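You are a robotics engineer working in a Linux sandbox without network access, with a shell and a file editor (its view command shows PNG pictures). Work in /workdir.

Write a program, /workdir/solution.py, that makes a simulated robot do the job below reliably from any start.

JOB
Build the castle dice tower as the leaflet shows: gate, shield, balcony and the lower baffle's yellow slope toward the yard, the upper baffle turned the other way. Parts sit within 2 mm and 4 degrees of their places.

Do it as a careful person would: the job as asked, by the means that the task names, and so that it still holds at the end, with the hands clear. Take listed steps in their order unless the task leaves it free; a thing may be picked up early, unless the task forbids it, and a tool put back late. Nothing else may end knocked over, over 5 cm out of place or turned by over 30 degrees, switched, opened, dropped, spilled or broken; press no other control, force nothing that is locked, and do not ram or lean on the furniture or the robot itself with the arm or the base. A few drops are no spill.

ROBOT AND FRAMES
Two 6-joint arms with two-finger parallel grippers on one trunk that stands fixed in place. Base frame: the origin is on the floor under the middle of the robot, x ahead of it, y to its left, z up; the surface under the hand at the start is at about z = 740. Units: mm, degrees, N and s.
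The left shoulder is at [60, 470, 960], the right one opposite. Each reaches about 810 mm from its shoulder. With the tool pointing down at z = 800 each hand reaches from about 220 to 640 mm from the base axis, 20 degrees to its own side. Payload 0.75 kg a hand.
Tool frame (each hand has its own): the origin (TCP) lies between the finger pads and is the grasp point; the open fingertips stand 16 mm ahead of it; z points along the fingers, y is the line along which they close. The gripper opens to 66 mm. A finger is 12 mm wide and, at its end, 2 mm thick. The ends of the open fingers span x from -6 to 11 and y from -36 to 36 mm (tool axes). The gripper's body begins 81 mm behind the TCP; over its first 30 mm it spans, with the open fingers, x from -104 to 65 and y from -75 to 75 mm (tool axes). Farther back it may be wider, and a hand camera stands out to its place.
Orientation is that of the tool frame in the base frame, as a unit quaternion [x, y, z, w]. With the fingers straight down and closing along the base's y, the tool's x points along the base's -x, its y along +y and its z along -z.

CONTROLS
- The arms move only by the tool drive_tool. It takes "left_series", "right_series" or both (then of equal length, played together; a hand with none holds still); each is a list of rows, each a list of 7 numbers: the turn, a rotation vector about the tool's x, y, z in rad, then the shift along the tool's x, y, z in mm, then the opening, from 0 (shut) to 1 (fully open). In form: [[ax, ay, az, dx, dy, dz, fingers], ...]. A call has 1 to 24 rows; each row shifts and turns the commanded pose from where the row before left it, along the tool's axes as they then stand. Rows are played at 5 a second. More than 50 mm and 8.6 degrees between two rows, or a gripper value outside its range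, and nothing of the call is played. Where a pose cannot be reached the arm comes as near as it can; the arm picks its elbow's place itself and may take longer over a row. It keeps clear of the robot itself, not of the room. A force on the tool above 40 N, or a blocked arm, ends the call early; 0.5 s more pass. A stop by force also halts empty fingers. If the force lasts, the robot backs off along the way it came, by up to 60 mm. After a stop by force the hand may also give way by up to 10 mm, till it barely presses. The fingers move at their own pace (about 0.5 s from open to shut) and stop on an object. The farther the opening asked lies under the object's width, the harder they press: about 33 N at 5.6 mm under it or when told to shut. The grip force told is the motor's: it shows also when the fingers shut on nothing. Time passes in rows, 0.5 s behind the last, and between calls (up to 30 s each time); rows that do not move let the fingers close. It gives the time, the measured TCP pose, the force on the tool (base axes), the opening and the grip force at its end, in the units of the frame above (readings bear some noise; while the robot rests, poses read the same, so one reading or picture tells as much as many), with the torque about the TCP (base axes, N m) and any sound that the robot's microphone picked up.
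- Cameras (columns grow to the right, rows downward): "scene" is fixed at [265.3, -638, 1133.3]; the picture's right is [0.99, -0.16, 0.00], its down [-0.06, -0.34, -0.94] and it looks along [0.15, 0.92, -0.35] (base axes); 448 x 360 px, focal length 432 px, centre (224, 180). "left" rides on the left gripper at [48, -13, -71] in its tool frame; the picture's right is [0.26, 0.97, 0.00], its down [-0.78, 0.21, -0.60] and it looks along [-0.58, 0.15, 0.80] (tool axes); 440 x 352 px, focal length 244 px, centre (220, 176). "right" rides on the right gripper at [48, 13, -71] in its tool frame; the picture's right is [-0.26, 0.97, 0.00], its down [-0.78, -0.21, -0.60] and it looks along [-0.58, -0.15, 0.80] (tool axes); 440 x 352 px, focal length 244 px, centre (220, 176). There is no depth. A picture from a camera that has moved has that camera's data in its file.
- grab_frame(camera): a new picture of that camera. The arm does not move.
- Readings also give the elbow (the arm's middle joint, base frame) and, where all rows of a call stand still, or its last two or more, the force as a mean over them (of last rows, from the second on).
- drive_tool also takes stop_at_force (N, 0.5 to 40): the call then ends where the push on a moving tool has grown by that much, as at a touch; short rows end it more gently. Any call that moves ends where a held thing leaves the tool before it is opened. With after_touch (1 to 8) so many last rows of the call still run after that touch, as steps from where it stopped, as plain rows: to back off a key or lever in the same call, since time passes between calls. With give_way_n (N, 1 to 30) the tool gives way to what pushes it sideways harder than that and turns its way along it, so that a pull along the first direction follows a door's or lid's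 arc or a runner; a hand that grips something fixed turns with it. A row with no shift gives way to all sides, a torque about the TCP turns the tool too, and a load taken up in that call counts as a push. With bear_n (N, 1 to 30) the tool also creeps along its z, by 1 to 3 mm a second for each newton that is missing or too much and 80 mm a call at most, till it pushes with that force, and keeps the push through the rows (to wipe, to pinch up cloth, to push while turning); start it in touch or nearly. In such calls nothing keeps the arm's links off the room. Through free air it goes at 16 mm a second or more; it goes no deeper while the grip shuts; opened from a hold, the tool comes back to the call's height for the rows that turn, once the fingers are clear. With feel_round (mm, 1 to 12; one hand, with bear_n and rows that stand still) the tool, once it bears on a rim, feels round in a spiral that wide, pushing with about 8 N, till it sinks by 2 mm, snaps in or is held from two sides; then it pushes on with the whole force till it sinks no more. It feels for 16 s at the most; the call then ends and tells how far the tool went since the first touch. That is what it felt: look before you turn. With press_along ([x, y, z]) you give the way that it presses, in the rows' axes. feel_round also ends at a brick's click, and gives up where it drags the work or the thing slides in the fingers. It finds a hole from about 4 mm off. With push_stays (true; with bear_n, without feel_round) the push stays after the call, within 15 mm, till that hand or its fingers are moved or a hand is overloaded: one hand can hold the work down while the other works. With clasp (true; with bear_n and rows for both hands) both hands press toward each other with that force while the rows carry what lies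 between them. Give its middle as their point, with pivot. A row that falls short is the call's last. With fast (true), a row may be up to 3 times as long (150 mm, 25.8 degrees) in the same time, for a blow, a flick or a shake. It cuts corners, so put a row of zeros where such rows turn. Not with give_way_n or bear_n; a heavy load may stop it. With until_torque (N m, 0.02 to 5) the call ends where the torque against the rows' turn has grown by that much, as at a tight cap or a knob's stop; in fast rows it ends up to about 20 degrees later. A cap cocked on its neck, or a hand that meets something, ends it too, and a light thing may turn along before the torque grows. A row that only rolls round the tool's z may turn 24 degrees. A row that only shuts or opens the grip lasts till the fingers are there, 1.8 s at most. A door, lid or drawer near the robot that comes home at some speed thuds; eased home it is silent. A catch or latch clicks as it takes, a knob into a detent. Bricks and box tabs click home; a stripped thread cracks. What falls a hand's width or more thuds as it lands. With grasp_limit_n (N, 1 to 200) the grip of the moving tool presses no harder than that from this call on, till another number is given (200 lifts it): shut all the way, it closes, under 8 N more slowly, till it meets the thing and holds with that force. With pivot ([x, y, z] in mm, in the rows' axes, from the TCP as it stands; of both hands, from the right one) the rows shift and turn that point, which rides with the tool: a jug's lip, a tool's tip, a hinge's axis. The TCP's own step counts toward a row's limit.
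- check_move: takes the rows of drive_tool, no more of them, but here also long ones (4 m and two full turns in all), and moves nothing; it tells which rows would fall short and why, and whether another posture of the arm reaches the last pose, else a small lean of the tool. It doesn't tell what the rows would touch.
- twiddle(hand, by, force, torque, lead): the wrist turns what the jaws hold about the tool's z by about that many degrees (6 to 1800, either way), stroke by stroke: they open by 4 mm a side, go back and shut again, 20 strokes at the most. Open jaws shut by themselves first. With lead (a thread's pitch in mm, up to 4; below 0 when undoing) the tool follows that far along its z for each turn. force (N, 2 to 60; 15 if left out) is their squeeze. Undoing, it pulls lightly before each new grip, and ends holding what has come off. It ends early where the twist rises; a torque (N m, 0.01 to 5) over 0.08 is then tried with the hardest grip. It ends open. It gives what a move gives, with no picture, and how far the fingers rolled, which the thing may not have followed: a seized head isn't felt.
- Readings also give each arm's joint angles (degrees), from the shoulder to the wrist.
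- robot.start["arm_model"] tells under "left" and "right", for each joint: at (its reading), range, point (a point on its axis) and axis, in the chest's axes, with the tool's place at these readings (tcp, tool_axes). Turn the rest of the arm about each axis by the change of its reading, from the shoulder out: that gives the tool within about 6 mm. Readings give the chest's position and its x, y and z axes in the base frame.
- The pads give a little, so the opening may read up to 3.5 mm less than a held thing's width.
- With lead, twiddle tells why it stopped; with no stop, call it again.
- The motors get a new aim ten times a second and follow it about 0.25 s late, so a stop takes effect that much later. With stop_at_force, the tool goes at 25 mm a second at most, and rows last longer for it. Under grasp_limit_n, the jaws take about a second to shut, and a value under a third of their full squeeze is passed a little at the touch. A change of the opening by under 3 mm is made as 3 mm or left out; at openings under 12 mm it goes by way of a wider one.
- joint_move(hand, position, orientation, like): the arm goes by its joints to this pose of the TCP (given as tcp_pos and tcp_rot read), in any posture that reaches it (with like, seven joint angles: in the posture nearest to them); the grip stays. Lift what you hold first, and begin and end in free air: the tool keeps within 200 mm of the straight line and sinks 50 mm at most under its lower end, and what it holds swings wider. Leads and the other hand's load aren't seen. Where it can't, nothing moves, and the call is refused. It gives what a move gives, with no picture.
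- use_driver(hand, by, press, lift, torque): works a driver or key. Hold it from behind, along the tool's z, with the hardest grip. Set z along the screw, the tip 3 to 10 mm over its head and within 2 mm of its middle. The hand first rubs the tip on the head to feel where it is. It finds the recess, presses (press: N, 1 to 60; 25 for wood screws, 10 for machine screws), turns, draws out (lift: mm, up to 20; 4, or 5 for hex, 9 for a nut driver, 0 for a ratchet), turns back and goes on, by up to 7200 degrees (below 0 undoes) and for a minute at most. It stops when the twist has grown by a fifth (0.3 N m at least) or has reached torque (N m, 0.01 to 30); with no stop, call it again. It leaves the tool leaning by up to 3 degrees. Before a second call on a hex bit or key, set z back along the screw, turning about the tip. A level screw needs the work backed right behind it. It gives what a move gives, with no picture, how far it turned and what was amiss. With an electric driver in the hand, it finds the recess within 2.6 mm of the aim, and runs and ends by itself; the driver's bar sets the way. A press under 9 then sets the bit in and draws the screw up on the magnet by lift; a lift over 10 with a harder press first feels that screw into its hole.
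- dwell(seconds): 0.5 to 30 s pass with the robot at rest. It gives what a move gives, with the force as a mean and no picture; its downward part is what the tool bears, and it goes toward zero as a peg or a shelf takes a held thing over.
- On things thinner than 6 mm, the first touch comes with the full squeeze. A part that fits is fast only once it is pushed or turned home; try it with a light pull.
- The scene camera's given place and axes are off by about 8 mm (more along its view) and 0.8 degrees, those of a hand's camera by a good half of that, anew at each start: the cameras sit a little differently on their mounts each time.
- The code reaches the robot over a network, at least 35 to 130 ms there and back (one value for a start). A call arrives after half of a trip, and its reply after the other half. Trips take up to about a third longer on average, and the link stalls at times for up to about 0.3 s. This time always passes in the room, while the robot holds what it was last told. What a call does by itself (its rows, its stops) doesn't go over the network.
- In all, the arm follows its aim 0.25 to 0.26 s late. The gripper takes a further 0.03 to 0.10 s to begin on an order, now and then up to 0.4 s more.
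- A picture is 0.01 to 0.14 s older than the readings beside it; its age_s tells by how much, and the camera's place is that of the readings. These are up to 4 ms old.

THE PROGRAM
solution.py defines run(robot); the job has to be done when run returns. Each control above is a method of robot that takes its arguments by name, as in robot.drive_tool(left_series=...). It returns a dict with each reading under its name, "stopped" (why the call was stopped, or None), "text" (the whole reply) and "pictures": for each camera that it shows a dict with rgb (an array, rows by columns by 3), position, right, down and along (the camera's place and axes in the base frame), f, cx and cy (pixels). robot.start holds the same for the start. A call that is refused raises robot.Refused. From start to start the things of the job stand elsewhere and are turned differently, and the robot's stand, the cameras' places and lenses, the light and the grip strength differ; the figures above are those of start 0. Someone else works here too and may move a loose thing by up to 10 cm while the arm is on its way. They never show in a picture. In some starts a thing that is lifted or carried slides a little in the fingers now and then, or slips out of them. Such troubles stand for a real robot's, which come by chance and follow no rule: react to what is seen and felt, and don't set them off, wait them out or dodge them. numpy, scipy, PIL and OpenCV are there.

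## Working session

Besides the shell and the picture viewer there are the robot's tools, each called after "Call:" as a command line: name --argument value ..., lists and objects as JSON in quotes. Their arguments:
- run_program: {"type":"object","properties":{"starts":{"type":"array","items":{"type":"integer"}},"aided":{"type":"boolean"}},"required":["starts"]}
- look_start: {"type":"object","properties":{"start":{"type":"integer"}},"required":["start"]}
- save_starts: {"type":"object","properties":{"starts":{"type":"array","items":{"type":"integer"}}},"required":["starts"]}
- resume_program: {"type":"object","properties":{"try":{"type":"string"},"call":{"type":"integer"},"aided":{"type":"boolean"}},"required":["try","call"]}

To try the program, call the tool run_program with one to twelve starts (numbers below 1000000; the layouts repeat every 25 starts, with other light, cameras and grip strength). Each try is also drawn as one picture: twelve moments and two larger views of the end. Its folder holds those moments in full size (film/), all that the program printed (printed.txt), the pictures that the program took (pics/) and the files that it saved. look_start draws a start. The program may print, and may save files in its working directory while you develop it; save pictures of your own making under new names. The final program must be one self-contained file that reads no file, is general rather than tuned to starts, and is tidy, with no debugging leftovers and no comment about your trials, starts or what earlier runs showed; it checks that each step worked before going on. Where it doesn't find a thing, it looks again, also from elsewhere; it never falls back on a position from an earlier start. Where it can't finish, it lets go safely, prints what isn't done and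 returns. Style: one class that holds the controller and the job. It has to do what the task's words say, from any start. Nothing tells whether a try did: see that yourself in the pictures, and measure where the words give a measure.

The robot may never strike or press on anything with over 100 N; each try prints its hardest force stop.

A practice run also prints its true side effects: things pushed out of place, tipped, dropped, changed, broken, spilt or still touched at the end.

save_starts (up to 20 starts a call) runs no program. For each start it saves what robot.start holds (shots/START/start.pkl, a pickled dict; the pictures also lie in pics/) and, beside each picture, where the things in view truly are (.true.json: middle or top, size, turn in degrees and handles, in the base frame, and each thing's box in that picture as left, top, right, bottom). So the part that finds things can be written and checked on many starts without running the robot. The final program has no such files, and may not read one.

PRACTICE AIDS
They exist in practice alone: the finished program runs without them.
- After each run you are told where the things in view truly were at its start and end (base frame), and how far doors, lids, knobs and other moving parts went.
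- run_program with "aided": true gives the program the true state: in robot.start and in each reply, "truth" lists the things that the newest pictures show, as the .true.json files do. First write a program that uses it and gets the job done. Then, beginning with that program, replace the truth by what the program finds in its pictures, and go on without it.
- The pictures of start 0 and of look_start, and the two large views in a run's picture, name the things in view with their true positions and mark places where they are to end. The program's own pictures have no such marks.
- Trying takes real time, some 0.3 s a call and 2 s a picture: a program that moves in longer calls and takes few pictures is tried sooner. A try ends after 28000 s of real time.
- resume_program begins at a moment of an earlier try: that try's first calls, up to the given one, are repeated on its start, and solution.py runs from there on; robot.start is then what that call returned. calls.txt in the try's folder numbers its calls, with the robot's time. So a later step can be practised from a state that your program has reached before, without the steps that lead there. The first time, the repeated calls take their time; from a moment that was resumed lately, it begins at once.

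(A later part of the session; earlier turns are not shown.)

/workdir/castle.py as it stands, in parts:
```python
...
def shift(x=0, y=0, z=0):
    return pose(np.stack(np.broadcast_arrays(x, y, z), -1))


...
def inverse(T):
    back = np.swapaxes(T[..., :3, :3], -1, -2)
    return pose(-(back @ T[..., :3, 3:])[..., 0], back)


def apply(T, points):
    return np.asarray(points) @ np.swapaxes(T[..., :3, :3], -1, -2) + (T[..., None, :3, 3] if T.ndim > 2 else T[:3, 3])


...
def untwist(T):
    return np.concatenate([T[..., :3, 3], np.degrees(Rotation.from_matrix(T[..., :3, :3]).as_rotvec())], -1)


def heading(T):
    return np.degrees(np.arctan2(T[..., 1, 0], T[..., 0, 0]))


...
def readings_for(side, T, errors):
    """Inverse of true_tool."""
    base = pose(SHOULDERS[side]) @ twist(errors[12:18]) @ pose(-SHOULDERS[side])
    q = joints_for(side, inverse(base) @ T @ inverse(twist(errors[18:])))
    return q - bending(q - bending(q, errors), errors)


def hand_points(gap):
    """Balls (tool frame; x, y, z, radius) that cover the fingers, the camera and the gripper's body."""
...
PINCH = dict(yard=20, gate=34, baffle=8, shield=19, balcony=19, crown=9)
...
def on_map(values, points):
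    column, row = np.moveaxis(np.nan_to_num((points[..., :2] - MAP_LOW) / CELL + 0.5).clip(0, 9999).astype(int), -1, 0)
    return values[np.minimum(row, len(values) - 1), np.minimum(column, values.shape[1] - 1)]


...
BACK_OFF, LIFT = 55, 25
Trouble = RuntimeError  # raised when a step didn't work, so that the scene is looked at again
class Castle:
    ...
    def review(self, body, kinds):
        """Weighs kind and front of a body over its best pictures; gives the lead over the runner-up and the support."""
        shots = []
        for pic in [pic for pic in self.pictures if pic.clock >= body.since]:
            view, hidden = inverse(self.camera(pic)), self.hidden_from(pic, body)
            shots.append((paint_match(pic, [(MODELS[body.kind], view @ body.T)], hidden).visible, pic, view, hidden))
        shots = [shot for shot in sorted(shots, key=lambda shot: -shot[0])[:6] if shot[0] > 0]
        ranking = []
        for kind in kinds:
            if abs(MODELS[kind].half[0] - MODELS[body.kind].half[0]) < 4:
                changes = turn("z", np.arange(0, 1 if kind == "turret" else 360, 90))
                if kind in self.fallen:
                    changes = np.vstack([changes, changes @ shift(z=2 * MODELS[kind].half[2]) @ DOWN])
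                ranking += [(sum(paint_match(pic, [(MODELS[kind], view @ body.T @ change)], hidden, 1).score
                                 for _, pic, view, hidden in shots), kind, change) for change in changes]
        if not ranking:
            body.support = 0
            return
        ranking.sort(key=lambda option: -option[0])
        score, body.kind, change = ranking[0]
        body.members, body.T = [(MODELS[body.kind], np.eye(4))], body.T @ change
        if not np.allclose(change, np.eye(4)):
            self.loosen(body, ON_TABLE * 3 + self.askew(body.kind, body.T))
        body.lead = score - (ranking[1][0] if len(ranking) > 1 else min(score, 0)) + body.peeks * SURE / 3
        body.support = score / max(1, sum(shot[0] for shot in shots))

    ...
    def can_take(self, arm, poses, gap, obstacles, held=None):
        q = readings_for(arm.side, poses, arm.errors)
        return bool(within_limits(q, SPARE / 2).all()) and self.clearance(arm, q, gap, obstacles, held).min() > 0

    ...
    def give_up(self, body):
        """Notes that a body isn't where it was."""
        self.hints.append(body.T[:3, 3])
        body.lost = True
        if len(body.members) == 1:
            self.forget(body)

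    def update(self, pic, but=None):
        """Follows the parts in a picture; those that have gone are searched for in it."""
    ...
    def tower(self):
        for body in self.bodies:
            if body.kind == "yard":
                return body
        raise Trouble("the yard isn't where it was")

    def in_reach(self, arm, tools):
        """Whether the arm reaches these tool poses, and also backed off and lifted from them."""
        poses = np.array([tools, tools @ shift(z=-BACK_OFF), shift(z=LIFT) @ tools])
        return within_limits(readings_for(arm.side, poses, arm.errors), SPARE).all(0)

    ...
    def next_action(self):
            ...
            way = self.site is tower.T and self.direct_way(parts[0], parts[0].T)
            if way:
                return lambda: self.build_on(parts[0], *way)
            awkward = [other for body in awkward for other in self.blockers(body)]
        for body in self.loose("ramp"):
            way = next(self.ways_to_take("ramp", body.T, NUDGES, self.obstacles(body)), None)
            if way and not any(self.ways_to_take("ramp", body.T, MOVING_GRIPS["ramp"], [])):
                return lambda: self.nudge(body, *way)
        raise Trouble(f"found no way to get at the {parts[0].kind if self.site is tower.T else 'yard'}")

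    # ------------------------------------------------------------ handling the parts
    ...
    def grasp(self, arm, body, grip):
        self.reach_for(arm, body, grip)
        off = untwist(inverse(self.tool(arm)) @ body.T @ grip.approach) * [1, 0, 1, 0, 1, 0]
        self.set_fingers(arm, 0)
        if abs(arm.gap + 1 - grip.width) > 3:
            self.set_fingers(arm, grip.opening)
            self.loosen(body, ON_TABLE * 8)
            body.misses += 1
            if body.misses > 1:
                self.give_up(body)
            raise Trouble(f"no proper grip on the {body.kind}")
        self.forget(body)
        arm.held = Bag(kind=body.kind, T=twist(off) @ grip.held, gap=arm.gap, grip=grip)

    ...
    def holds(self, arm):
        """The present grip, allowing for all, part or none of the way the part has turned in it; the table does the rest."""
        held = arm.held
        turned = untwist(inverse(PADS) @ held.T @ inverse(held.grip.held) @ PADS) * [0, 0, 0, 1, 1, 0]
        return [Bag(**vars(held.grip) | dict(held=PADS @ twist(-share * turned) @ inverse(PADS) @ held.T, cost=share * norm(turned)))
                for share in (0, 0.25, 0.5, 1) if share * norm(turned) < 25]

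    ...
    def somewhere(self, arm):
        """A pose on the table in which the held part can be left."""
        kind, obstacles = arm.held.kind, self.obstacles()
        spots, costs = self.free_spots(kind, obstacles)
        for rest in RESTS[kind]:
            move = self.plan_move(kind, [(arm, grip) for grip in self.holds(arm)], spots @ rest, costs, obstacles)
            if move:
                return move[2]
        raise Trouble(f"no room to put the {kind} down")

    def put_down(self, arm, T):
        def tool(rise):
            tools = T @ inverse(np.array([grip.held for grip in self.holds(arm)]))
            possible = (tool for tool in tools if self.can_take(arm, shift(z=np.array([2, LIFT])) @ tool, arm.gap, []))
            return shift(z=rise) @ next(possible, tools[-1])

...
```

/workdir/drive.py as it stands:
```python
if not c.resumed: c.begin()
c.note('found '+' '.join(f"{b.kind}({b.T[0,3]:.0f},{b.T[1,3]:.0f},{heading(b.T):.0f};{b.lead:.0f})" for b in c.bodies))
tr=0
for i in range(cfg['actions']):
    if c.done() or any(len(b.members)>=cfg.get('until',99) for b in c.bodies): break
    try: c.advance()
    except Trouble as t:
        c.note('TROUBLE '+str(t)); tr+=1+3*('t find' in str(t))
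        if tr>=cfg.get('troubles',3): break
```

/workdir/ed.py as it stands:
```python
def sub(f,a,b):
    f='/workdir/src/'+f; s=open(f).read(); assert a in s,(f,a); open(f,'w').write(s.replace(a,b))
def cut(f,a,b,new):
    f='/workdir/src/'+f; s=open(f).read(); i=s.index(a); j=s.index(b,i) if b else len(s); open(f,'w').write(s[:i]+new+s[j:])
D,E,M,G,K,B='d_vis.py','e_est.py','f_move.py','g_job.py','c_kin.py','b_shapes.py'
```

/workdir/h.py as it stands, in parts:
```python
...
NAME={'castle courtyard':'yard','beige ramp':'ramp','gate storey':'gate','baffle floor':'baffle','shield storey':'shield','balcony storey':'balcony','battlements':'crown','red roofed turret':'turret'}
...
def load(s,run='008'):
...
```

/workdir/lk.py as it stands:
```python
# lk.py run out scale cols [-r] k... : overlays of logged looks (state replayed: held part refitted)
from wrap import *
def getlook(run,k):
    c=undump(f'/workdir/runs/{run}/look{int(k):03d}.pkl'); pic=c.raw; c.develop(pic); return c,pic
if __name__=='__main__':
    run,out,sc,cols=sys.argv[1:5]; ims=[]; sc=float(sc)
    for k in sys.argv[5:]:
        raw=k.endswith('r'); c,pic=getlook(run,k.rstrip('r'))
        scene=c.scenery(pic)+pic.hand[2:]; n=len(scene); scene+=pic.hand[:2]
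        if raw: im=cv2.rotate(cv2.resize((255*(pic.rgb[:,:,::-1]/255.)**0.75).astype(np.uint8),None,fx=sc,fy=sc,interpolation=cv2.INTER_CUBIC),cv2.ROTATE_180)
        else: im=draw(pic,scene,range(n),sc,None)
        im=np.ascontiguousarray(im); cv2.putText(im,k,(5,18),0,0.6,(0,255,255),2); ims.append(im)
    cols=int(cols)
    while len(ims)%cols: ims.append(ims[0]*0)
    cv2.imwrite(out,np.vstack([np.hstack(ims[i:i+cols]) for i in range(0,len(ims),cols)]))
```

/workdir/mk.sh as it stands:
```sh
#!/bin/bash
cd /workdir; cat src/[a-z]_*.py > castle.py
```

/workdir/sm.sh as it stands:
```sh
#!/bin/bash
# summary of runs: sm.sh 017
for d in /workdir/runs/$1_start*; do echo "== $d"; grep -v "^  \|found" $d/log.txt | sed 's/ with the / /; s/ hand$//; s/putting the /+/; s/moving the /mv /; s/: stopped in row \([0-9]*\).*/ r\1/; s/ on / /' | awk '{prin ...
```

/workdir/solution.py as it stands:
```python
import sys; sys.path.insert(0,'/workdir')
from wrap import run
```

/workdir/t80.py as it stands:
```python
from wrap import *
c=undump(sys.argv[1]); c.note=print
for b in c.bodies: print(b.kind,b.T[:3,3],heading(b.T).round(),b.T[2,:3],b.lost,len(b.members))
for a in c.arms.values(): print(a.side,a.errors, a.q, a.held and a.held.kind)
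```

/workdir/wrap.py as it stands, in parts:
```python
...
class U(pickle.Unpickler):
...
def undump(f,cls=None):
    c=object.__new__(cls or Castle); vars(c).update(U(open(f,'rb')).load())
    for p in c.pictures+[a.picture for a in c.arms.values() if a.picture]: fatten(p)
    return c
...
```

```bash
cd /workdir && cat > t81.py <<'E'
from wrap import *
c=undump(f'runs/043_start234/ck0115.pkl'); a=c.arms['right']
seen={}
for k in range(1,30):
    d=undump(f'runs/043_start234/look{k:03d}.pkl')
    for t in d.truth or []:
        if t['name'] not in NAME: seen[t['name']]=t
for t in seen.values(): print({k:v for k,v in t.items() if k!='box'})
print(json.load(open('runs/043_start234/pics/000_scene.json')))
for y in range(-600,1,50): print(y,[int(on_map(c.headroom,np.array([x,y,0.]))) for x in range(550,900,50)])
E
python t81.py; python lk.py 043_start234 /tmp/a.png 1.2 3 17r 18r 21r 2>&1 | tail -3; cat runs/043_start234/printed.txt | tail -20 | cut -c1-400
```

```text
{'name': 'leaflet', 'centre': [830.0, -20.0, 873.0], 'size': [420.0, 193.0, 265.0], 'yaw': -92.0, 'tilt': 0, 'foot_top_z': [740.0, 1005.0]}
{'name': 'paint pot', 'centre': [938.0, -427.0, 765.0], 'size': [31.0, 31.0, 50.0], 'yaw': -92.0, 'tilt': 0, 'foot_top_z': [740.0, 790.0]}
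{'name': 'filament spool', 'centre': [963.0, 633.0, 762.0], 'size': [140.0, 140.0, 45.0], 'yaw': -80.0, 'tilt': 0, 'foot_top_z': [740.0, 785.0]}
{'position': [356.2, -702.9, 1154.9], 'right': [0.9835, -0.1808, 0.0], 'down': [-0.0619, -0.3369, -0.9395], 'along': [0.1698, 0.924, -0.3425], 'f': 428.4, 'cx': 224.0, 'cy': 180.0, 'age_s': 0.1}
-600 [15, 0, 0, 0, 0, 5, 5]
-550 [37, 35, 35, 35, 40, 54, 54]
-500 [87, 85, 85, 85, 90, 98, 104]
-450 [137, 135, 135, 135, 140, 148, 154]
-400 [187, 185, 182, 171, 165, 164, 160]
-350 [216, 176, 142, 121, 115, 114, 110]
-300 [197, 147, 106, 72, 65, 64, 60]
-250 [187, 137, 87, 37, 15, 15, 10]
-200 [185, 135, 85, 35, 0, 0, 0]
-150 [185, 135, 85, 35, 0, 0, 0]
-100 [190, 140, 90, 40, 0, 0, 0]
-50 [190, 140, 90, 40, 0, 0, 0]
0 [195, 145, 95, 45, 0, 0, 0]
calls 370 real 935 members [5]
```

View /tmp/a.png

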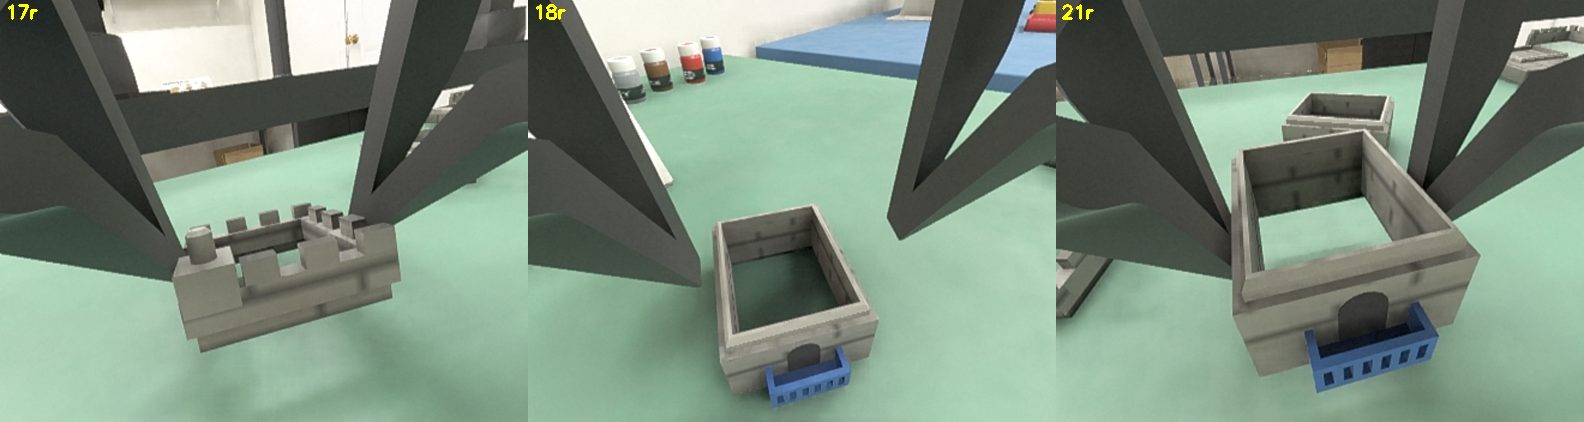

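```bash
cd /workdir && df -h /workdir | tail -1; nproc; cat > t82.py <<'E'
from wrap import *
from multiprocessing import Pool
def one(f):
    try:
        d=U(open(f,'rb')).load(); return f,d['raw'].q
    except Exception as e: return None
fs=sorted(glob.glob('runs/03[3-9]_*/look*.pkl')+glob.glob('runs/04*/look*.pkl'))
R=[r for r in Pool(4).map(one,fs,50) if r]; Q=np.array([q for _,q in R]); print(len(Q))
print('q5 top'); 
for i in np.argsort(-Q[:,4])[:14]: print(R[i][0],Q[i])
print('q5 top, q6 flipped'); 
for i in np.argsort(-Q[:,4]*(np.abs(Q[:,5])>120))[:10]: print(R[i][0],Q[i])
print('q3 low')
for i in np.argsort(Q[:,2])[:14]: print(R[i][0],Q[i])
E
time python t82.py
```

```text
/dev/vda        252G   43G   39G  53% /
2
6370
q5 top
runs/037_start110/look006.pkl [ -0.19  67.39  40.54 -12.86 122.96 155.72]
runs/035_start82/look013.pkl [ -12.01   65.65   53.52   27.56  117.85 -154.23]
runs/037_start108/look011.pkl [ -33.7    62.74   51.41   14.77  117.6  -159.09]
runs/042_start203/look053.pkl [ 23.87  66.94  35.39  -2.83 116.31  -6.21]
runs/035_start82/look012.pkl [  19.54   63.4    51.87   14.46  116.22 -165.2 ]
runs/037_start110/look011.pkl [ 38.26  60.44  54.19 -15.63 115.73 156.21]
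runs/043_start228/look014.pkl [  1.78  65.44  38.58   0.13 114.28  -1.72]
runs/042_start200/look082.pkl [ 26.19  60.82  50.7  -12.91 113.67 162.53]
runs/037_start102/look016.pkl [ 33.7   62.75  50.11 -22.82 113.29 149.32]
runs/039_start158/look088.pkl [-57.43  57.42  24.68 -12.34 112.23 141.17]
runs/037_start110/look005.pkl [ -1.31  59.15  61.01 -12.32 112.19 157.93]
runs/037_start108/look017.pkl [  -0.82   62.94   50.09   23.14  111.9  -153.98]
runs/042_start208/look034.pkl [  1.59  59.63  50.71   0.48 111.23  -0.24]
runs/039_start152/look019.pkl [ -13.92   60.65   51.1    13.83  110.84 -161.52]
q5 top, q6 flipped
runs/037_start110/look006.pkl [ -0.19  67.39  40.54 -12.86 122.96 155.72]
runs/035_start82/look013.pkl [ -12.01   65.65   53.52   27.56  117.85 -154.23]
runs/037_start108/look011.pkl [ -33.7    62.74   51.41   14.77  117.6  -159.09]
runs/035_start82/look012.pkl [  19.54   63.4    51.87   14.46  116.22 -165.2 ]
runs/037_start110/look011.pkl [ 38.26  60.44  54.19 -15.63 115.73 156.21]
runs/042_start200/look082.pkl [ 26.19  60.82  50.7  -12.91 113.67 162.53]
runs/037_start102/look016.pkl [ 33.7   62.75  50.11 -22.82 113.29 149.32]
runs/039_start158/look088.pkl [-57.43  57.42  24.68 -12.34 112.23 141.17]
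runs/037_start110/look005.pkl [ -1.31  59.15  61.01 -12.32 112.19 157.93]
runs/037_start108/look017.pkl [  -0.82   62.94   50.09   23.14  111.9  -153.98]
q3 low
runs/039_start158/look088.pkl [-57.43  57.42  24.68 -12.34 112.23 141.17]
runs/034_start77/look054.pkl [-61.94  64.8   25.02   1.85  89.25 -71.24]
runs/034_start77/look042.pkl [-61.93  65.19  25.11   1.39  88.6  -70.9 ]
runs/034_start77/look101.pkl [-62.83  64.46  25.86   4.38  88.89 -72.88]
runs/033_start58/look084.pkl [61.88 53.48 25.96 -0.21 98.73 71.49]
runs/034_start77/look046.pkl [-61.99  63.89  26.6    2.07  88.23 -71.21]
runs/034_start77/look050.pkl [-61.91  64.09  28.08   1.87  87.53 -71.27]
runs/039_start152/look050.pkl [-61.92  62.9   28.77   2.25  87.46 -70.27]
runs/039_start157/look078.pkl [-61.34  56.72  29.58  -2.9   91.16 -41.52]
runs/039_start158/look172.pkl [ 67.91  47.03  29.96  -2.69 103.32 130.79]
runs/039_start152/look046.pkl [-62.04  62.16  31.08   1.59  85.81 -70.28]
runs/039_start152/look054.pkl [-62.26  61.97  31.69   2.09  85.66 -69.86]
runs/042_start208/look099.pkl [ 65.43  45.96  31.73  -3.61 104.21 116.96]
runs/039_start157/look075.pkl [-61.3   55.75  31.89  -2.89  89.83 -41.66]
real	0m13.212s
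user	0m3.653s
sys	0m4.101s
```

```bash
cd /workdir && cat > t81.py <<'E'
from lk import *
c,pic=getlook('043_start234',17); a=c.arms['right']
T=undump(f'runs/043_start234/ck0115.pkl').bodies[-1].T
for g in c.holds(a):
    tool=T@inverse(g.held); print(g.cost,c.can_take(a, shift(z=np.array([2, LIFT])) @ tool, a.gap, []),c.in_reach(a,tool),tool[:3,3],tool[:3,2])
    print(readings_for('right',tool@shift(z=-np.arange(0,56,11)),a.errors))
E
python t81.py
```

```text
0.0 True False [ 492.17 -425.28  768.93] [-0.69  0.18 -0.7 ]
[[   2.41   63.3    52.95    9.03  106.28 -162.49]
 [   2.21   64.33   49.17    9.06  109.01 -162.12]
 [   2.     65.61   44.92    9.15  111.96 -161.68]
 [   1.81   67.25   39.98    9.3   115.22 -161.16]
 [   1.62   69.46   33.94    9.58  119.01 -160.47]
 [   1.43   72.88   25.5    10.11  123.96 -159.43]]
3.0823322872532457 True True [ 491.6  -425.15  769.26] [-0.65  0.17 -0.74]
[[   2.62   60.43   57.31    8.37  101.78 -162.79]
 [   2.41   61.14   54.07    8.36  104.29 -162.5 ]
 [   2.22   62.04   50.52    8.37  106.94 -162.17]
 [   2.02   63.16   46.54    8.43  109.77 -161.79]
 [   1.84   64.59   41.99    8.54  112.87 -161.35]
 [   1.65   66.47   36.58    8.73  116.38 -160.79]]
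6.164664574506491 True True [ 491.03 -425.02  769.55] [-0.61  0.16 -0.78]
[[   2.84   57.7    61.43    7.78   97.37 -162.98]
 [   2.64   58.16   58.63    7.73   99.71 -162.74]
 [   2.45   58.75   55.59    7.7   102.14 -162.48]
 [   2.26   59.51   52.26    7.7   104.7  -162.2 ]
 [   2.07   60.47   48.58    7.73  107.42 -161.88]
 [   1.89   61.68   44.42    7.8   110.35 -161.51]]
12.329329149012983 True True [ 489.82 -424.74  770.05] [-0.53  0.14 -0.84]
[[   3.33   52.6    69.14    6.69   88.71 -163.1 ]
 [   3.15   52.64   67.      6.6    90.8  -162.93]
 [   2.97   52.77   64.72    6.52   92.95 -162.75]
 [   2.79   53.01   62.27    6.46   95.17 -162.57]
 [   2.62   53.36   59.63    6.41   97.45 -162.37]
 [   2.45   53.84   56.78    6.38   99.82 -162.17]]
```

```bash
cd /workdir && python - <<'E'
from ed import *
sub(G,"""            possible = (tool for tool in tools if self.can_take(arm, shift(z=np.array([2, LIFT])) @ tool, arm.gap, []))
""","""            possible = (tool for tool in tools if self.in_reach(arm, tool) and self.can_take(arm, shift(z=[2]) @ tool, arm.gap, []))
""")
E
./mk.sh; echo '{"actions":70,"troubles":10,"resume":"","repeat":0}' > cfg.json; python -c "
from h import *
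print(shift(z=[2]).shape)"
```

```text
(1, 4, 4)
```

Call:
run_program --starts '[228,231,234,235,236,250,251,252]' --aided true

```text
start 228: the program ran to its end; ended at 291 s after 154 calls; force stops 0; side effects: none; picture: runs/044_start228/film.png
truly, at the start (base frame, mm): castle courtyard middle [402.0, 89.0, 754.0], turned -60.0 degrees; beige ramp middle [571.0, 122.0, 755.0], turned -114.0 degrees; gate storey middle [468.0, 265.0, 762.0], turned -49.0 degrees; baffle floor middle [610.0, -13.0, 750.0], turned -88.0 degrees; shield storey middle [503.0, -38.0, 756.0], turned 106.0 degrees; baffle floor middle [506.0, 362.0, 750.0], turned -65.0 degrees; balcony storey middle [378.0, -154.0, 756.0], turned 113.0 degrees; battlements middle [631.0, -209.0, 755.0], turned 180.0 degrees; red roofed turret middle [487.0, -189.0, 758.0], turned -50.0 degrees
truly, at the end (base frame, mm): castle courtyard middle [284.0, -25.0, 754.0], turned -9.0 degrees; beige ramp middle [461.0, 190.0, 755.0], turned -116.0 degrees; gate storey middle [453.0, 496.0, 762.0], turned -120.0 degrees; baffle floor middle [450.0, -459.0, 750.0], turned 119.0 degrees; shield storey middle [430.0, -319.0, 756.0], turned -60.0 degrees; baffle floor middle [506.0, 362.0, 750.0], turned -65.0 degrees; balcony storey middle [378.0, -154.0, 756.0], turned 113.0 degrees; battlements middle [547.0, -381.0, 755.0], turned -30.0 degrees; red roofed turret middle [487.0, -189.0, 758.0], turned -50.0 degrees; paint pot middle [884.0, -361.0, 765.0], turned -87.0 degrees; paint pot middle [898.0, -410.0, 765.0], turned -87.0 degrees; paint pot middle [889.0, -461.0, 765.0], turned -87.0 degrees
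calls 154 real 404 members [1]

start 231: the program ran to its end; ended at 622 s after 352 calls; force stops 0; side effects: none; picture: runs/044_start231/film.png
truly, at the start (base frame, mm): castle courtyard middle [494.0, -113.0, 754.0], turned 175.0 degrees; beige ramp middle [504.0, -258.0, 755.0], turned -62.0 degrees; gate storey middle [564.0, 226.0, 762.0], turned 51.0 degrees; baffle floor middle [339.0, 9.0, 750.0], turned 48.0 degrees; shield storey middle [306.0, -138.0, 756.0], turned -154.0 degrees; baffle floor middle [523.0, 77.0, 750.0], turned -37.0 degrees; balcony storey middle [439.0, -371.0, 756.0], turned 11.0 degrees; battlements middle [553.0, -354.0, 755.0], turned 11.0 degrees; red roofed turret middle [593.0, -72.0, 758.0], turned -77.0 degrees; leaflet middle [775.0, -209.0, 873.0], turned -106.0 degrees
truly, at the end (base frame, mm): castle courtyard middle [320.0, 26.0, 754.0], turned 180.0 degrees; gate storey middle [320.0, -6.0, 778.0], turned 180.0 degrees; baffle floor middle [320.0, -6.0, 806.0], turned 180.0 degrees; shield storey middle [320.0, -6.0, 828.0], turned 180.0 degrees; baffle floor middle [319.0, -6.0, 850.0], turned 0.0 degrees; balcony storey middle [319.0, -2.0, 872.0], turned 180.0 degrees; battlements middle [319.0, -7.0, 899.0], turned 180.0 degrees; red roofed turret middle [297.0, -34.0, 924.0], turned 104.0 degrees
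calls 352 real 921 members [9]

start 234: the program ran to its end; ended at 681 s after 383 calls; force stops 0; side effects: none; picture: runs/044_start234/film.png
truly, at the start (base frame, mm): castle courtyard middle [569.0, 177.0, 754.0], turned 94.0 degrees; beige ramp middle [567.0, 435.0, 755.0], turned -144.0 degrees; gate storey middle [425.0, 228.0, 762.0], turned 177.0 degrees; baffle floor middle [585.0, 304.0, 750.0], turned 173.0 degrees; shield storey middle [444.0, -17.0, 756.0], turned -72.0 degrees; baffle floor middle [725.0, 309.0, 750.0], turned -61.0 degrees; balcony storey middle [594.0, -187.0, 756.0], turned -130.0 degrees; battlements middle [554.0, 18.0, 755.0], turned 158.0 degrees; red roofed turret middle [433.0, -95.0, 758.0], turned -179.0 degrees
truly, at the end (base frame, mm): castle courtyard middle [332.0, 32.0, 754.0], turned 142.0 degrees; gate storey middle [312.0, 7.0, 778.0], turned 142.0 degrees; baffle floor middle [312.0, 7.0, 806.0], turned 142.0 degrees; shield storey middle [311.0, 7.0, 828.0], turned 142.0 degrees; baffle floor middle [311.0, 7.0, 850.0], turned -38.0 degrees; balcony storey middle [314.0, 10.0, 872.0], turned 142.0 degrees; battlements middle [311.0, 6.0, 899.0], turned 142.0 degrees; red roofed turret middle [278.0, -1.0, 924.0], turned -176.0 degrees
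calls 383 real 989 members [9]

start 235: the program ran to its end; ended at 614 s after 343 calls; force stops 1, the hardest at 40 N; side effects: none; picture: runs/044_start235/film.png
truly, at the start (base frame, mm): castle courtyard middle [462.0, -94.0, 754.0], turned -99.0 degrees; beige ramp middle [666.0, 122.0, 755.0], turned -117.0 degrees; gate storey middle [361.0, 34.0, 762.0], turned 144.0 degrees; baffle floor middle [491.0, 268.0, 750.0], turned 142.0 degrees; shield storey middle [363.0, 144.0, 756.0], turned -63.0 degrees; baffle floor middle [516.0, 142.0, 750.0], turned 69.0 degrees; balcony storey middle [572.0, -242.0, 756.0], turned -78.0 degrees; battlements middle [644.0, -52.0, 755.0], turned -4.0 degrees; red roofed turret middle [368.0, -228.0, 758.0], turned 72.0 degrees
truly, at the end (base frame, mm): castle courtyard middle [280.0, 32.0, 754.0], turned -171.0 degrees; gate storey middle [285.0, 0.0, 778.0], turned -171.0 degrees; baffle floor middle [285.0, -1.0, 850.0], turned 8.0 degrees; shield storey middle [285.0, 0.0, 828.0], turned -171.0 degrees; baffle floor middle [285.0, 0.0, 806.0], turned -171.0 degrees; balcony storey middle [284.0, 3.0, 872.0], turned -172.0 degrees; battlements middle [284.0, -1.0, 899.0], turned -172.0 degrees; red roofed turret middle [266.0, -31.0, 924.0], turned 113.0 degrees
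calls 343 real 899 members [9]

start 236: the program ran to its end; ended at 638 s after 366 calls; force stops 0; side effects: none; picture: runs/044_start236/film.png
truly, at the start (base frame, mm): castle courtyard middle [400.0, 321.0, 754.0], turned -73.0 degrees; beige ramp middle [535.0, 528.0, 755.0], turned -174.0 degrees; gate storey middle [601.0, 77.0, 762.0], turned -178.0 degrees; baffle floor middle [589.0, 396.0, 750.0], turned 98.0 degrees; shield storey middle [423.0, -131.0, 756.0], turned -103.0 degrees; baffle floor middle [349.0, 463.0, 750.0], turned -60.0 degrees; balcony storey middle [323.0, 137.0, 756.0], turned 142.0 degrees; battlements middle [481.0, 194.0, 755.0], turned 67.0 degrees; red roofed turret middle [437.0, 72.0, 758.0], turned 86.0 degrees
truly, at the end (base frame, mm): castle courtyard middle [315.0, -5.0, 754.0], turned 59.0 degrees; gate storey middle [287.0, 11.0, 778.0], turned 59.0 degrees; baffle floor middle [286.0, 11.0, 850.0], turned -120.0 degrees; shield storey middle [287.0, 11.0, 828.0], turned 60.0 degrees; baffle floor middle [287.0, 11.0, 806.0], turned 60.0 degrees; balcony storey middle [290.0, 9.0, 872.0], turned 60.0 degrees; battlements middle [286.0, 11.0, 899.0], turned 60.0 degrees; red roofed turret middle [274.0, 43.0, 924.0], turned 87.0 degrees
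calls 366 real 984 members [9]

start 250: the program ran to its end; ended at 525 s after 286 calls; force stops 0; side effects: none; picture: runs/044_start250/film.png
truly, at the start (base frame, mm): castle courtyard middle [342.0, 100.0, 754.0], turned 135.0 degrees; beige ramp middle [249.0, 256.0, 755.0], turned 52.0 degrees; gate storey middle [396.0, 261.0, 762.0], turned 37.0 degrees; baffle floor middle [483.0, 280.0, 750.0], turned 2.0 degrees; shield storey middle [535.0, -51.0, 756.0], turned 153.0 degrees; baffle floor middle [574.0, 348.0, 750.0], turned 16.0 degrees; balcony storey middle [377.0, -77.0, 756.0], turned -26.0 degrees; battlements middle [560.0, 172.0, 755.0], turned 74.0 degrees; red roofed turret middle [537.0, 104.0, 758.0], turned -86.0 degrees
truly, at the end (base frame, mm): castle courtyard middle [314.0, 26.0, 754.0], turned 130.0 degrees; gate storey middle [289.0, 6.0, 778.0], turned 130.0 degrees; baffle floor middle [289.0, 6.0, 806.0], turned 130.0 degrees; shield storey middle [289.0, 7.0, 828.0], turned 130.0 degrees; baffle floor middle [289.0, 7.0, 850.0], turned -50.0 degrees; balcony storey middle [293.0, 10.0, 872.0], turned 130.0 degrees; battlements middle [289.0, 8.0, 899.0], turned 130.0 degrees; red roofed turret middle [255.0, 7.0, 924.0], turned -99.0 degrees
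calls 286 real 780 members [9]

start 251: the program ran to its end; ended at 620 s after 368 calls; force stops 0; side effects: none; picture: runs/044_start251/film.png
truly, at the start (base frame, mm): castle courtyard middle [556.0, 75.0, 754.0], turned 100.0 degrees; beige ramp middle [378.0, 162.0, 755.0], turned 161.0 degrees; gate storey middle [379.0, 315.0, 762.0], turned 161.0 degrees; baffle floor middle [403.0, -18.0, 750.0], turned -65.0 degrees; shield storey middle [294.0, 45.0, 756.0], turned 171.0 degrees; baffle floor middle [481.0, 272.0, 750.0], turned -175.0 degrees; balcony storey middle [474.0, -225.0, 756.0], turned 147.0 degrees; battlements middle [599.0, 240.0, 755.0], turned -39.0 degrees; red roofed turret middle [493.0, -29.0, 758.0], turned -90.0 degrees
truly, at the end (base frame, mm): castle courtyard middle [335.0, 7.0, 754.0], turned 101.0 degrees; beige ramp middle [304.0, 0.0, 771.0], turned 101.0 degrees; gate storey middle [304.0, 1.0, 778.0], turned 101.0 degrees; baffle floor middle [304.0, 0.0, 850.0], turned -79.0 degrees; shield storey middle [304.0, 0.0, 828.0], turned 101.0 degrees; baffle floor middle [304.0, 0.0, 806.0], turned 101.0 degrees; balcony storey middle [309.0, 1.0, 872.0], turned 101.0 degrees; battlements middle [304.0, 0.0, 899.0], turned 101.0 degrees; red roofed turret middle [274.0, 15.0, 924.0], turned -84.0 degrees
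calls 368 real 1004 members [9]

start 252: the program ran to its end; ended at 684 s after 387 calls; force stops 0; side effects: none; picture: runs/044_start252/film.png
truly, at the start (base frame, mm): castle courtyard middle [480.0, 55.0, 754.0], turned 70.0 degrees; beige ramp middle [600.0, 255.0, 755.0], turned -43.0 degrees; gate storey middle [462.0, 241.0, 762.0], turned 37.0 degrees; baffle floor middle [631.0, 91.0, 750.0], turned 166.0 degrees; shield storey middle [299.0, -49.0, 756.0], turned 16.0 degrees; baffle floor middle [747.0, 347.0, 750.0], turned 10.0 degrees; balcony storey middle [473.0, -105.0, 756.0], turned 169.0 degrees; battlements middle [616.0, -72.0, 755.0], turned -151.0 degrees; red roofed turret middle [660.0, -210.0, 758.0], turned -23.0 degrees
truly, at the end (base frame, mm): castle courtyard middle [332.0, -4.0, 754.0], turned 81.0 degrees; beige ramp middle [301.0, 1.0, 771.0], turned 81.0 degrees; gate storey middle [301.0, 1.0, 778.0], turned 81.0 degrees; baffle floor middle [301.0, 1.0, 806.0], turned 80.0 degrees; shield storey middle [302.0, 2.0, 828.0], turned 80.0 degrees; baffle floor middle [302.0, 2.0, 850.0], turned -100.0 degrees; balcony storey middle [307.0, 1.0, 872.0], turned 80.0 degrees; battlements middle [302.0, 1.0, 899.0], turned 81.0 degrees; red roofed turret middle [279.0, 27.0, 924.0], turned -133.0 degrees
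calls 387 real 1017 members [9]
```

```bash
cd /workdir && ./sm.sh 044; tail -n 14 runs/044_start228/log.txt | cut -c1-250; python t80.py runs/044_start228/ck0154.pkl
```

```text
== /workdir/runs/044_start228
32 sliding the yard left | 36 TROUBLE the yard isn't where it was | 39 mv gate left | 55 sliding the yard left | 71 mv shield right | 92 mv ramp left | 106 TROUBLE the ramp slipped out of the left | 111 taking another look at the ramp | 111 no place to look from | 111 taking another look at the ramp | 111 no place to look from | 111 taking another look at the ramp | 111 no place to look from | 111 mv baffle right | 132 mv crown right | 154 end | 
== /workdir/runs/044_start231
32 taking another look at the shield | 35 mv baffle left | 55 sliding the yard right | 71 mv baffle left | 95 mv turret right | 117 +ramp right | 146 +gate left | 180 +baffle left | 202 +shield right | 232 +baffle left | 258 +balcony right | 298 +crown right | 325 +turret right | 352 end | 
== /workdir/runs/044_start234
32 mv gate left | 50 sliding the yard left | 64 mv crown right | 84 mv balcony right | 101 mv baffle left | 116 TROUBLE the baffle slipped out of the left | 122 taking another look at the baffle | 124 +ramp left | 154 +gate left | 188 +baffle left | 212 +shield right | 246 +baffle left | 304 +balcony right | 332 +crown right | 361 +turret right | 383 end | 
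== /workdir/runs/044_start235
32 taking another look at the shield | 34 mv gate left | 52 sliding the yard right | 60 TROUBLE the yard isn't where it was | 64 sliding the yard right | 77 mv crown right | 98 mv ramp left | 118 +ramp left | 143 +gate left | 176 +baffle left | 199 +shield left | 221 +baffle left | 227 TROUBLE the left arm was stopped r1 | 230 +baffle left | 257 +balcony right | 287 +crown right | 312 +turret right | 343 end | 
== /workdir/runs/044_start236
32 mv balcony left | 50 sliding the yard left | 66 mv gate left | 88 +ramp left | 127 +gate left | 160 +baffle left | 188 +shield right | 241 +baffle left | 273 +balcony left | 302 +crown left | 342 +turret left | 366 end | 
== /workdir/runs/044_start250
32 taking another look at the shield | 35 sliding the yard left | 47 mv balcony right | 63 +ramp left | 91 +gate left | 121 +baffle left | 143 +shield right | 146 TROUBLE the shield isn't where it was | 148 taking another look at the shield | 151 +shield right | 180 +baffle left | 208 +balcony right | 234 +crown left | 262 +turret left | 286 end | 
== /workdir/runs/044_start251
32 mv shield left | 51 mv baffle right | 71 sliding the yard left | 89 +ramp left | 116 +gate left | 170 +baffle left | 194 +shield left | 217 +baffle right | 243 +balcony right | 265 +crown left | 339 +turret right | 368 end | 
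== /workdir/runs/044_start252
32 mv shield right | 47 sliding the yard left | 66 mv crown right | 96 mv baffle left | 116 mv turret right | 138 mv baffle left | 159 +ramp left | 190 +gate left | 221 +baffle left | 245 +shield right | 273 +baffle left | 299 +balcony right | 323 +crown right | 363 +turret right | 387 end | 
  [149 282s]      baffle found 0.42 0.92 662 [-0.77 -0.57 -0.9  -0.09  0.38  0.36]
  [149 282s]      shield found 0.53 0.91 225 [-0.03 -0.75 -0.26 -0.63  0.18 -0.03]
  [150 284s]   settle 0 [-0.91  1.12 -0.91 -0.08  0.03 -0.23] > [-0.91  1.12 -0.91 -0.08  0.03 -0.23] 0.83
  [154 290s] look29
  [154 290s]      crown found 0.49 0.88 1960 [ 0.72  1.34 -0.31  0.06  0.15 -0.41]
[154 290s 402r] TROUBLE found no way to get at the ramp
[154 290s 402r] TROUBLE found no way to get at the ramp
[154 290s 402r] TROUBLE found no way to get at the ramp
[154 290s 403r] TROUBLE found no way to get at the ramp
[154 290s 403r] TROUBLE found no way to get at the ramp
[154 290s 403r] TROUBLE found no way to get at the ramp
[154 290s 404r] TROUBLE found no way to get at the ramp
[154 290s 404r] TROUBLE found no way to get at the ramp
[154 290s 404r] end
baffle [507.54 364.76 739.86] -64.0 [-0. -0.  1.] False 1
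turret [ 489.92 -187.91  740.03] -2.0 [ 0. -0.  1.] False 1
balcony [ 376.83 -154.77  740.01] 113.0 [-0. -0.  1.] False 1
gate [452.96 498.75 740.  ] -120.0 [-0. -0.  1.] False 1
yard [287.01 -24.95 740.  ] -9.0 [-0. -0.  1.] False 1
shield [ 432.13 -317.88  740.  ] -60.0 [ 0. -0.  1.] False 1
ramp [464.51 192.94 771.62] -118.0 [ 0.07  0.04 -1.  ] False 1
baffle [ 452.82 -459.23  740.  ] 120.0 [-0.  0.  1.] False 1
crown [ 550.22 -379.4   740.  ] -30.0 [-0.  0.  1.] False 1
left [-0.67  0.17 -0.33  2.99  0.1   0.93  0.   -0.13  0.01  0.   -0.05  0.   -1.06 -1.51 -0.49  0.18 -0.1  -0.01  0.69 -0.7   0.02  0.1  -0.4   0.03] [ -2.92  -7.72 118.55  -3.19  69.32  -0.07] None
right [ 0.59 -0.16 -0.07 -1.6   0.35  0.51  0.   -0.1  -0.14  0.   -0.1   0.    3.93  2.07 -0.05 -0.17  0.24  0.01  0.35  0.07 -0.19 -0.31  0.07  0.02] [ 19.28  59.7   41.   -13.89  97.09 139.8 ] None
```

```bash
cd /workdir && sed -n '/^\[92 /,/^\[132 /p' runs/044_start228/log.txt | cut -c1-200 | head -40; echo; sed -n '/^\[221 /,/^\[230 /p' runs/044_start235/log.txt | cut -c1-300; python t80.py runs/044_start235/ck0227.pkl; echo;  sed -n '/^\[32 /,/^\[39 /p' runs/044_start228/log.txt | cut -c1-300; sed -n '/^\[52 /,/^\[64 /p' runs/044_start235/log.txt | cut -c1-300
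```

```text
[92 178s 251r] moving the ramp with the left hand
  [96 186s] look16
  [96 186s]      ramp found 0.43 0.98 646 [ 0.   -2.1   2.12 -0.05  0.19 -0.07]
  [100 192s]   settle 3 [ 2.7   0.08  3.68 -0.08  0.63  0.04] > [ 3.36  0.24  3.8  -0.17  0.66  0.17] 2.11
  [101 194s]   settle 0 [-0.45 -0.76 -0.74 -0.05  0.05  0.2 ] > [-0.45 -0.76 -0.74 -0.05  0.05  0.2 ] 0.77
  [102 194s] look17
  [102 194s]      ramp found 0.46 0.97 686 [ 0.15 -0.86  1.24 -0.27  0.2   0.22]
  [105 198s] look18 held 0.54 [ 0.33  0.15 -1.03 -0.44  0.97 -0.24]
[106 201s 279r] TROUBLE the ramp slipped out of the left hand
  [111 207s] look19
  [111 207s]      baffle found 0.41 0.93 631 [ 0.33  0.06 -0.14 -0.32  0.31 -0.08]
  [111 207s]      baffle found 0.42 0.84 565 [-0.3   0.05 -1.16 -1.7   2.53  0.  ]
  [111 207s]      gate found 0.48 0.97 254 [-0.99  0.92 -0.33 -0.4   2.66 -0.13]
[111 207s 287r] taking another look at the ramp
[111 207s 287r] no place to look from
[111 207s 287r] taking another look at the ramp
[111 207s 287r] no place to look from
[111 207s 287r] taking another look at the ramp
[111 207s 287r] no place to look from
[111 207s 288r] moving the baffle with the right hand
  [114 216s] look20
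  [114 216s]      baffle found 0.52 0.94 1611 [ 0.93 -1.75 -0.17  0.34 -0.01  0.41]
  [115 218s]   settle 0 [ 1.45  0.17  1.26  0.09  0.01 -0.34] > [ 1.45  0.17  1.26  0.09  0.01 -0.34] 0.86
  [117 222s]   settle 1 [ 0.3  -1.74  0.5   0.41  0.03 -0.04] > [ 0.31 -0.3   0.55 -0.06 -0.01  0.02] 0.39
  [118 222s] look21
  [118 222s]      baffle found 0.5 0.95 1457 [ 0.01 -0.28  0.42 -0.07 -0.16  0.07]
  [121 225s] look22 held 0.49 [-3.04  0.04  2.87  1.42  0.32  0.84]
  [125 236s] look23 held 0.5 [-0.44 -0.18  0.66 -0.24  0.05  0.06]
  [128 241s]   settle 2 [ 0.34 -2.5  -0.68 -0.89 -0.34  0.19] > [ 0.63  0.07 -1.13 -0.26 -0.39  0.23] 0.74
  [132 247s] look24
  [132 247s]      baffle found 0.52 0.93 1512 [ 0.16 -0.02 -1.02  0.1  -0.24 -0.37]
[132 247s 345r] moving the crown with the right hand

[221 408s 586r] putting the baffle on with the left hand
  [223 414s] look52
  [223 414s]      baffle found 0.52 0.84 2340 [ 0.04 -0.04  0.22  0.23  0.11 -0.12]
  [224 416s]   settle 0 [-0.4   0.63 -0.21 -0.13  0.09  0.24] > [-0.4   0.63 -0.21 -0.13  0.09  0.24] 0.48
  [225 418s]   settle 0 [-0.12 -0.64  0.07  0.1   0.04  0.16] > [-0.12 -0.64  0.07  0.1   0.04  0.16] 0.55
  [226 418s] look53
  [226 418s]      baffle found 0.54 0.92 2618 [ 0.3   0.11 -0.04  0.26 -0.14  0.03]
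[227 419s 596r] TROUBLE the left arm was stopped: stopped in row 1 (left hand): the force on the tool passed its limit at 40 N (the readings are from after the stop); the commanded pose is now the measured one
[230 424s 600r] putting the baffle on with the left hand
baffle [497.96 264.74 739.91] 142.0 [ 0. -0.  1.] False 1
balcony [ 581.2  -245.93  740.03] -79.0 [0. 0. 1.] False 1
turret [ 372.56 -230.65  740.02] -2.0 [-0. -0.  1.] False 1
yard [285.98  29.37 740.  ] -171.0 [-0.  0.  1.] False 5
crown [ 452.85 -359.45  740.  ] -150.0 [-0.  0.  1.] False 1
left [ 0.22 -0.12 -0.3  -1.12 -1.13 -1.92  0.   -0.04 -0.12  0.    0.07  0.    2.97 -0.88  0.16 -0.12  0.41  0.    0.25  0.25 -0.12  0.11 -0.25 -0.06] [-24.9   41.61  86.02   1.    53.49 -74.54] None
right [ 0.2   0.04  0.02 -2.1  -1.25  1.5   0.   -0.1   0.04  0.    0.09  0.   -0.66  0.76  0.74 -0.16  0.06  0.    0.46  0.03 -0.14 -0.42  0.23  0.04] [  3.62  -8.38 117.93   1.7   70.54  -1.76] None

[32 43s 89r] found baffle(508,365,-64;7395) gate(471,268,-48;1908) ramp(576,125,-114;1585) shield(508,-36,106;363) baffle(616,-12,-88;1297) yard(405,91,-60;28707) turret(491,-188,-2;1597) crown(636,-209,179;360) balcony(377,-155,113;407)
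[32 43s 92r] sliding the yard with the left hand
  [36 69s] look1
  [36 69s]      yard absent
[36 69s 112r] TROUBLE the yard isn't where it was
  [39 75s] look2
  [39 75s]      shield found 0.41 0.89 787 [-0.51  0.02 -0.03  0.82  0.72 -0.35]
  [39 75s]      ramp found 0.5 0.95 166 [ 1.41 -3.46  3.35  0.2  -0.05  0.27]
  [39 75s]      baffle found 0.42 0.85 655 [-0.24  0.42 -1.04 -0.94  0.28 -0.53]
  [39 75s]      gate found 0.41 0.96 1322 [-0.54 -0.67  0.39 -0.91  0.02 -0.05]
  [39 75s]      turret found 0.36 0.67 125 [ 0.55  0.3  -0.58 -0.07 -0.04  2.78]
[39 75s 121r] moving the gate with the left hand
[52 103s 163r] sliding the yard with the right hand
  [56 115s] look7
  [56 115s]      yard found 0.62 0.92 1944 [ 0.    0.45 -0.19 -0.07  0.39  0.03]
  [57 117s]   settle 0 [ 1.67 -0.56  0.97  0.    0.15 -0.01] > [ 1.67 -0.56  0.97  0.    0.15 -0.01] 0.98
  [59 120s]   settle 1 [-0.5  -0.8   2.02  0.27  0.07  0.31] > [ 0.43 -0.17  2.05  0.07  0.32  0.43] 0.95
  [60 120s] look8
  [60 120s]      yard absent
[60 120s 180r] TROUBLE the yard isn't where it was
  [64 129s] look9
  [64 129s]      crown found 0.53 0.81 753 [ 0.27  0.3  -0.25 -0.52 -0.14 -0.27]
  [64 129s]      turret found 0.6 0.95 206 [ 0.35 -0.14  0.09  0.22  0.37 -0.14]
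[64 129s 189r] sliding the yard with the right hand
```

```bash
cd /workdir && cat > t81.py <<'E'
from wrap import *
c=undump(f'runs/043_start228/ck0206.pkl'); a=c.arms['left']; h=a.held
print(untwist(h.T@inverse(h.grip.held)),h.quality)
for g in c.holds(a):
    tool=inverse(g.held); b=hand_points(g.opening); print(g.cost,(apply(tool,b[:,:3])[:,2]-b[:,3]).min())
E
python t81.py; grep "held\|standoff" runs/043_start228/log.txt | tail -22 | cut -c1-120
```

```text
[-7.29  0.32 -6.64  0.12  2.94 -0.02] 0.4885876576290667
0.0 -2.0407084505049617
0.7356584560026562 -1.968476527225036
1.4713169120053124 -1.895328306503881
2.942633824010625 -1.746331357106456
  [141 270s] look25 held 0.54 [-0.31 -0.04  0.04 -0.05  1.07  0.07]
  [141 270s] standoff [ 6.02 -7.42  5.84 -1.82 -0.44 -0.9 ]
  [144 274s] look26 held 0.61 [ 0.03 -0.01 -0.02  0.01  0.13  0.03]
  [153 289s] standoff [-0.24  0.31  5.77 -0.57 -0.48 -0.23]
  [155 292s] look27 held 0.51 [-0.07 -0.02  0.08 -0.11 -0.    0.03]
  [155 292s] standoff [ 0.38 -0.87  5.51 -0.12  0.07 -0.34]
  [158 295s] look28 held 0.58 [ 0.09  0.01 -0.13  0.11 -0.08  0.01]
  [168 311s] standoff [ 1.45  0.55  5.16 -0.8  -0.79  0.23]
  [170 314s] look29 held 0.49 [-0.06 -0.02  0.08 -0.06  0.14 -0.04]
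  [170 314s] standoff [ 1.84 -0.81  5.16 -0.45 -0.37  0.09]
  [173 317s] look30 held 0.58 [ 0.07  0.02 -0.08 -0.08 -0.13 -0.01]
  [179 328s] standoff [ 0.82  1.08  5.45 -0.54 -0.6   0.51]
  [181 330s] look31 held 0.51 [-0.33  0.02  0.13 -0.04  0.81  0.04]
  [181 330s] standoff [ 3.63 -1.4   5.52 -0.7   0.04 -0.37]
  [184 334s] look32 held 0.55 [ 0.09  0.02 -0.14  0.04  0.04 -0.01]
  [190 344s] standoff [-0.11  1.37  5.29 -0.25 -0.42  0.62]
  [192 347s] look33 held 0.51 [-0.24 -0.03  0.11 -0.    0.58  0.08]
  [192 347s] standoff [ 2.88 -1.43  5.24 -0.55 -0.18 -0.66]
  [195 350s] look34 held 0.59 [ 0.04  0.02 -0.09  0.1   0.07  0.05]
  [203 364s] standoff [-0.32  1.71  5.38 -0.32 -0.39  0.32]
  [205 366s] look35 held 0.49 [-0.1  -0.    0.09 -0.1   0.24 -0.03]
  [205 366s] standoff [ 1.97 -1.07  5.4   0.01  0.14  0.03]
```

```bash
cd /workdir && python - <<'E'
from ed import *
sub(E,"""                if kind in self.fallen:
                    changes""","""                if kind in self.fallen and kind in PINCH:
                    changes""")
sub(G,"""        raise Trouble(f"no room to put the {kind} down")
""","""        return arm.held.origin
""")
sub(G,'''"""A pose on the table in which the held part can be left."""''','''"""A free pose on the table in which the held part can be left, or else the one that it was taken from."""''')
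sub(G,"gap=arm.gap, grip=grip)","gap=arm.gap, grip=grip, origin=body.T)")
sub(G,"""        raise Trouble(f"found no way to get at the {parts[0].kind if self.site is tower.T else 'yard'}")
""","""        body = parts[0] if self.site is tower.T else tower
        self.give_up(body)  # it may have been misjudged
        raise Trouble(f"found no way to get at the {body.kind}")
""")
E
./mk.sh; cat t76.py; ls runs/044_start228/ck*
```

```text
# t76.py run ck k... : replay discover on logged looks
from lk import *
import time
np.set_printoptions(suppress=True,precision=2)
run=sys.argv[1]; import glob; base=undump(sorted(glob.glob(f'runs/{run}/ck*'))[1])
for k in sys.argv[2:]:
    c,pic=getlook(run,k); c.backdrop,c.room,c.headroom=base.backdrop,base.room,base.headroom
    for b in c.doubtful(): c.forget(b)
    c.observe_all(pic); miss=c.missing(); c.fallen|=set(miss); n=len(c.bodies); t=time.time()
    old=c.measure; log=[]
    def meas(pic,body,*a,**kw):
        m=old(pic,body,*a,**kw)
        if getattr(m,'fit',None): T=body.T@twist(m.offset); log.append((round(m.fit.quality,2),round(m.match.score/max(1,m.match.visible),2),m.verdict,T[2,:3],round(heading(T)),apply(T,MODELS[body.kind].centre).round()))
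        return m
    c.measure=meas; c.discover(pic,miss)
    print(k,miss,'%.1fs'%(time.time()-t),[(b.kind,apply(b.T,MODELS[b.kind].centre).round(),b.T[2,:3],round(heading(b.T))) for b in c.bodies[n:]])
    if os.environ.get('V'):
        for l in sorted(log,key=lambda l:-l[0])[:int(os.environ['V'])]: print('     ',*l)
runs/044_start228/ck0032.pkl
runs/044_start228/ck0036.pkl
runs/044_start228/ck0039.pkl
runs/044_start228/ck0055.pkl
runs/044_start228/ck0071.pkl
runs/044_start228/ck0092.pkl
runs/044_start228/ck0106.pkl
runs/044_start228/ck0111.pkl
runs/044_start228/ck0132.pkl
runs/044_start228/ck0154.pkl
```

```bash
cd /workdir && cat > t83.py <<'E'
from lk import *
run='044_start228'; base=undump(f'runs/{run}/ck0106.pkl')
c,pic=getlook(run,19); c.backdrop,c.room,c.headroom=base.backdrop,base.room,base.headroom
c.update(pic)
for b in c.bodies: print(b.kind,b.T[:3,3],heading(b.T).round(),b.T[2,:3],b.lead)
E
python t83.py; python -m pyflakes castle.py; cp castle.py solution.py; cp castle.py /tmp/castle_045.py; cp -r src /tmp/src_045; wc solution.py
```

```text
baffle [507.6  365.   739.86] -64.0 [-0. -0.  1.] 7395.029584150958
baffle [615.28 -11.34 739.97] -88.0 [-0. -0.  1.] 1297.1349436331993
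turret [ 490.51 -187.87  739.99] -1.0 [0. 0. 1.] 1596.5105
crown [ 635.2  -208.1   739.97] 179.0 [-0. -0.  1.] 360.47421496073457
balcony [ 377.13 -154.51  740.01] 113.0 [-0. -0.  1.] 407.47045380082636
gate [452.98 498.99 740.  ] -120.0 [-0. -0.  1.] inf
yard [287.12 -25.   740.  ] -9.0 [-0. -0.  1.] inf
shield [ 432.66 -317.96  740.  ] -60.0 [0. 0. 1.] inf
ramp [462.48 191.83 741.01] -118.0 [ 0.07 -0.04  1.  ] 397.437895288504
  1934  12998 104791 solution.py
python3.13: No module named pyflakes
```

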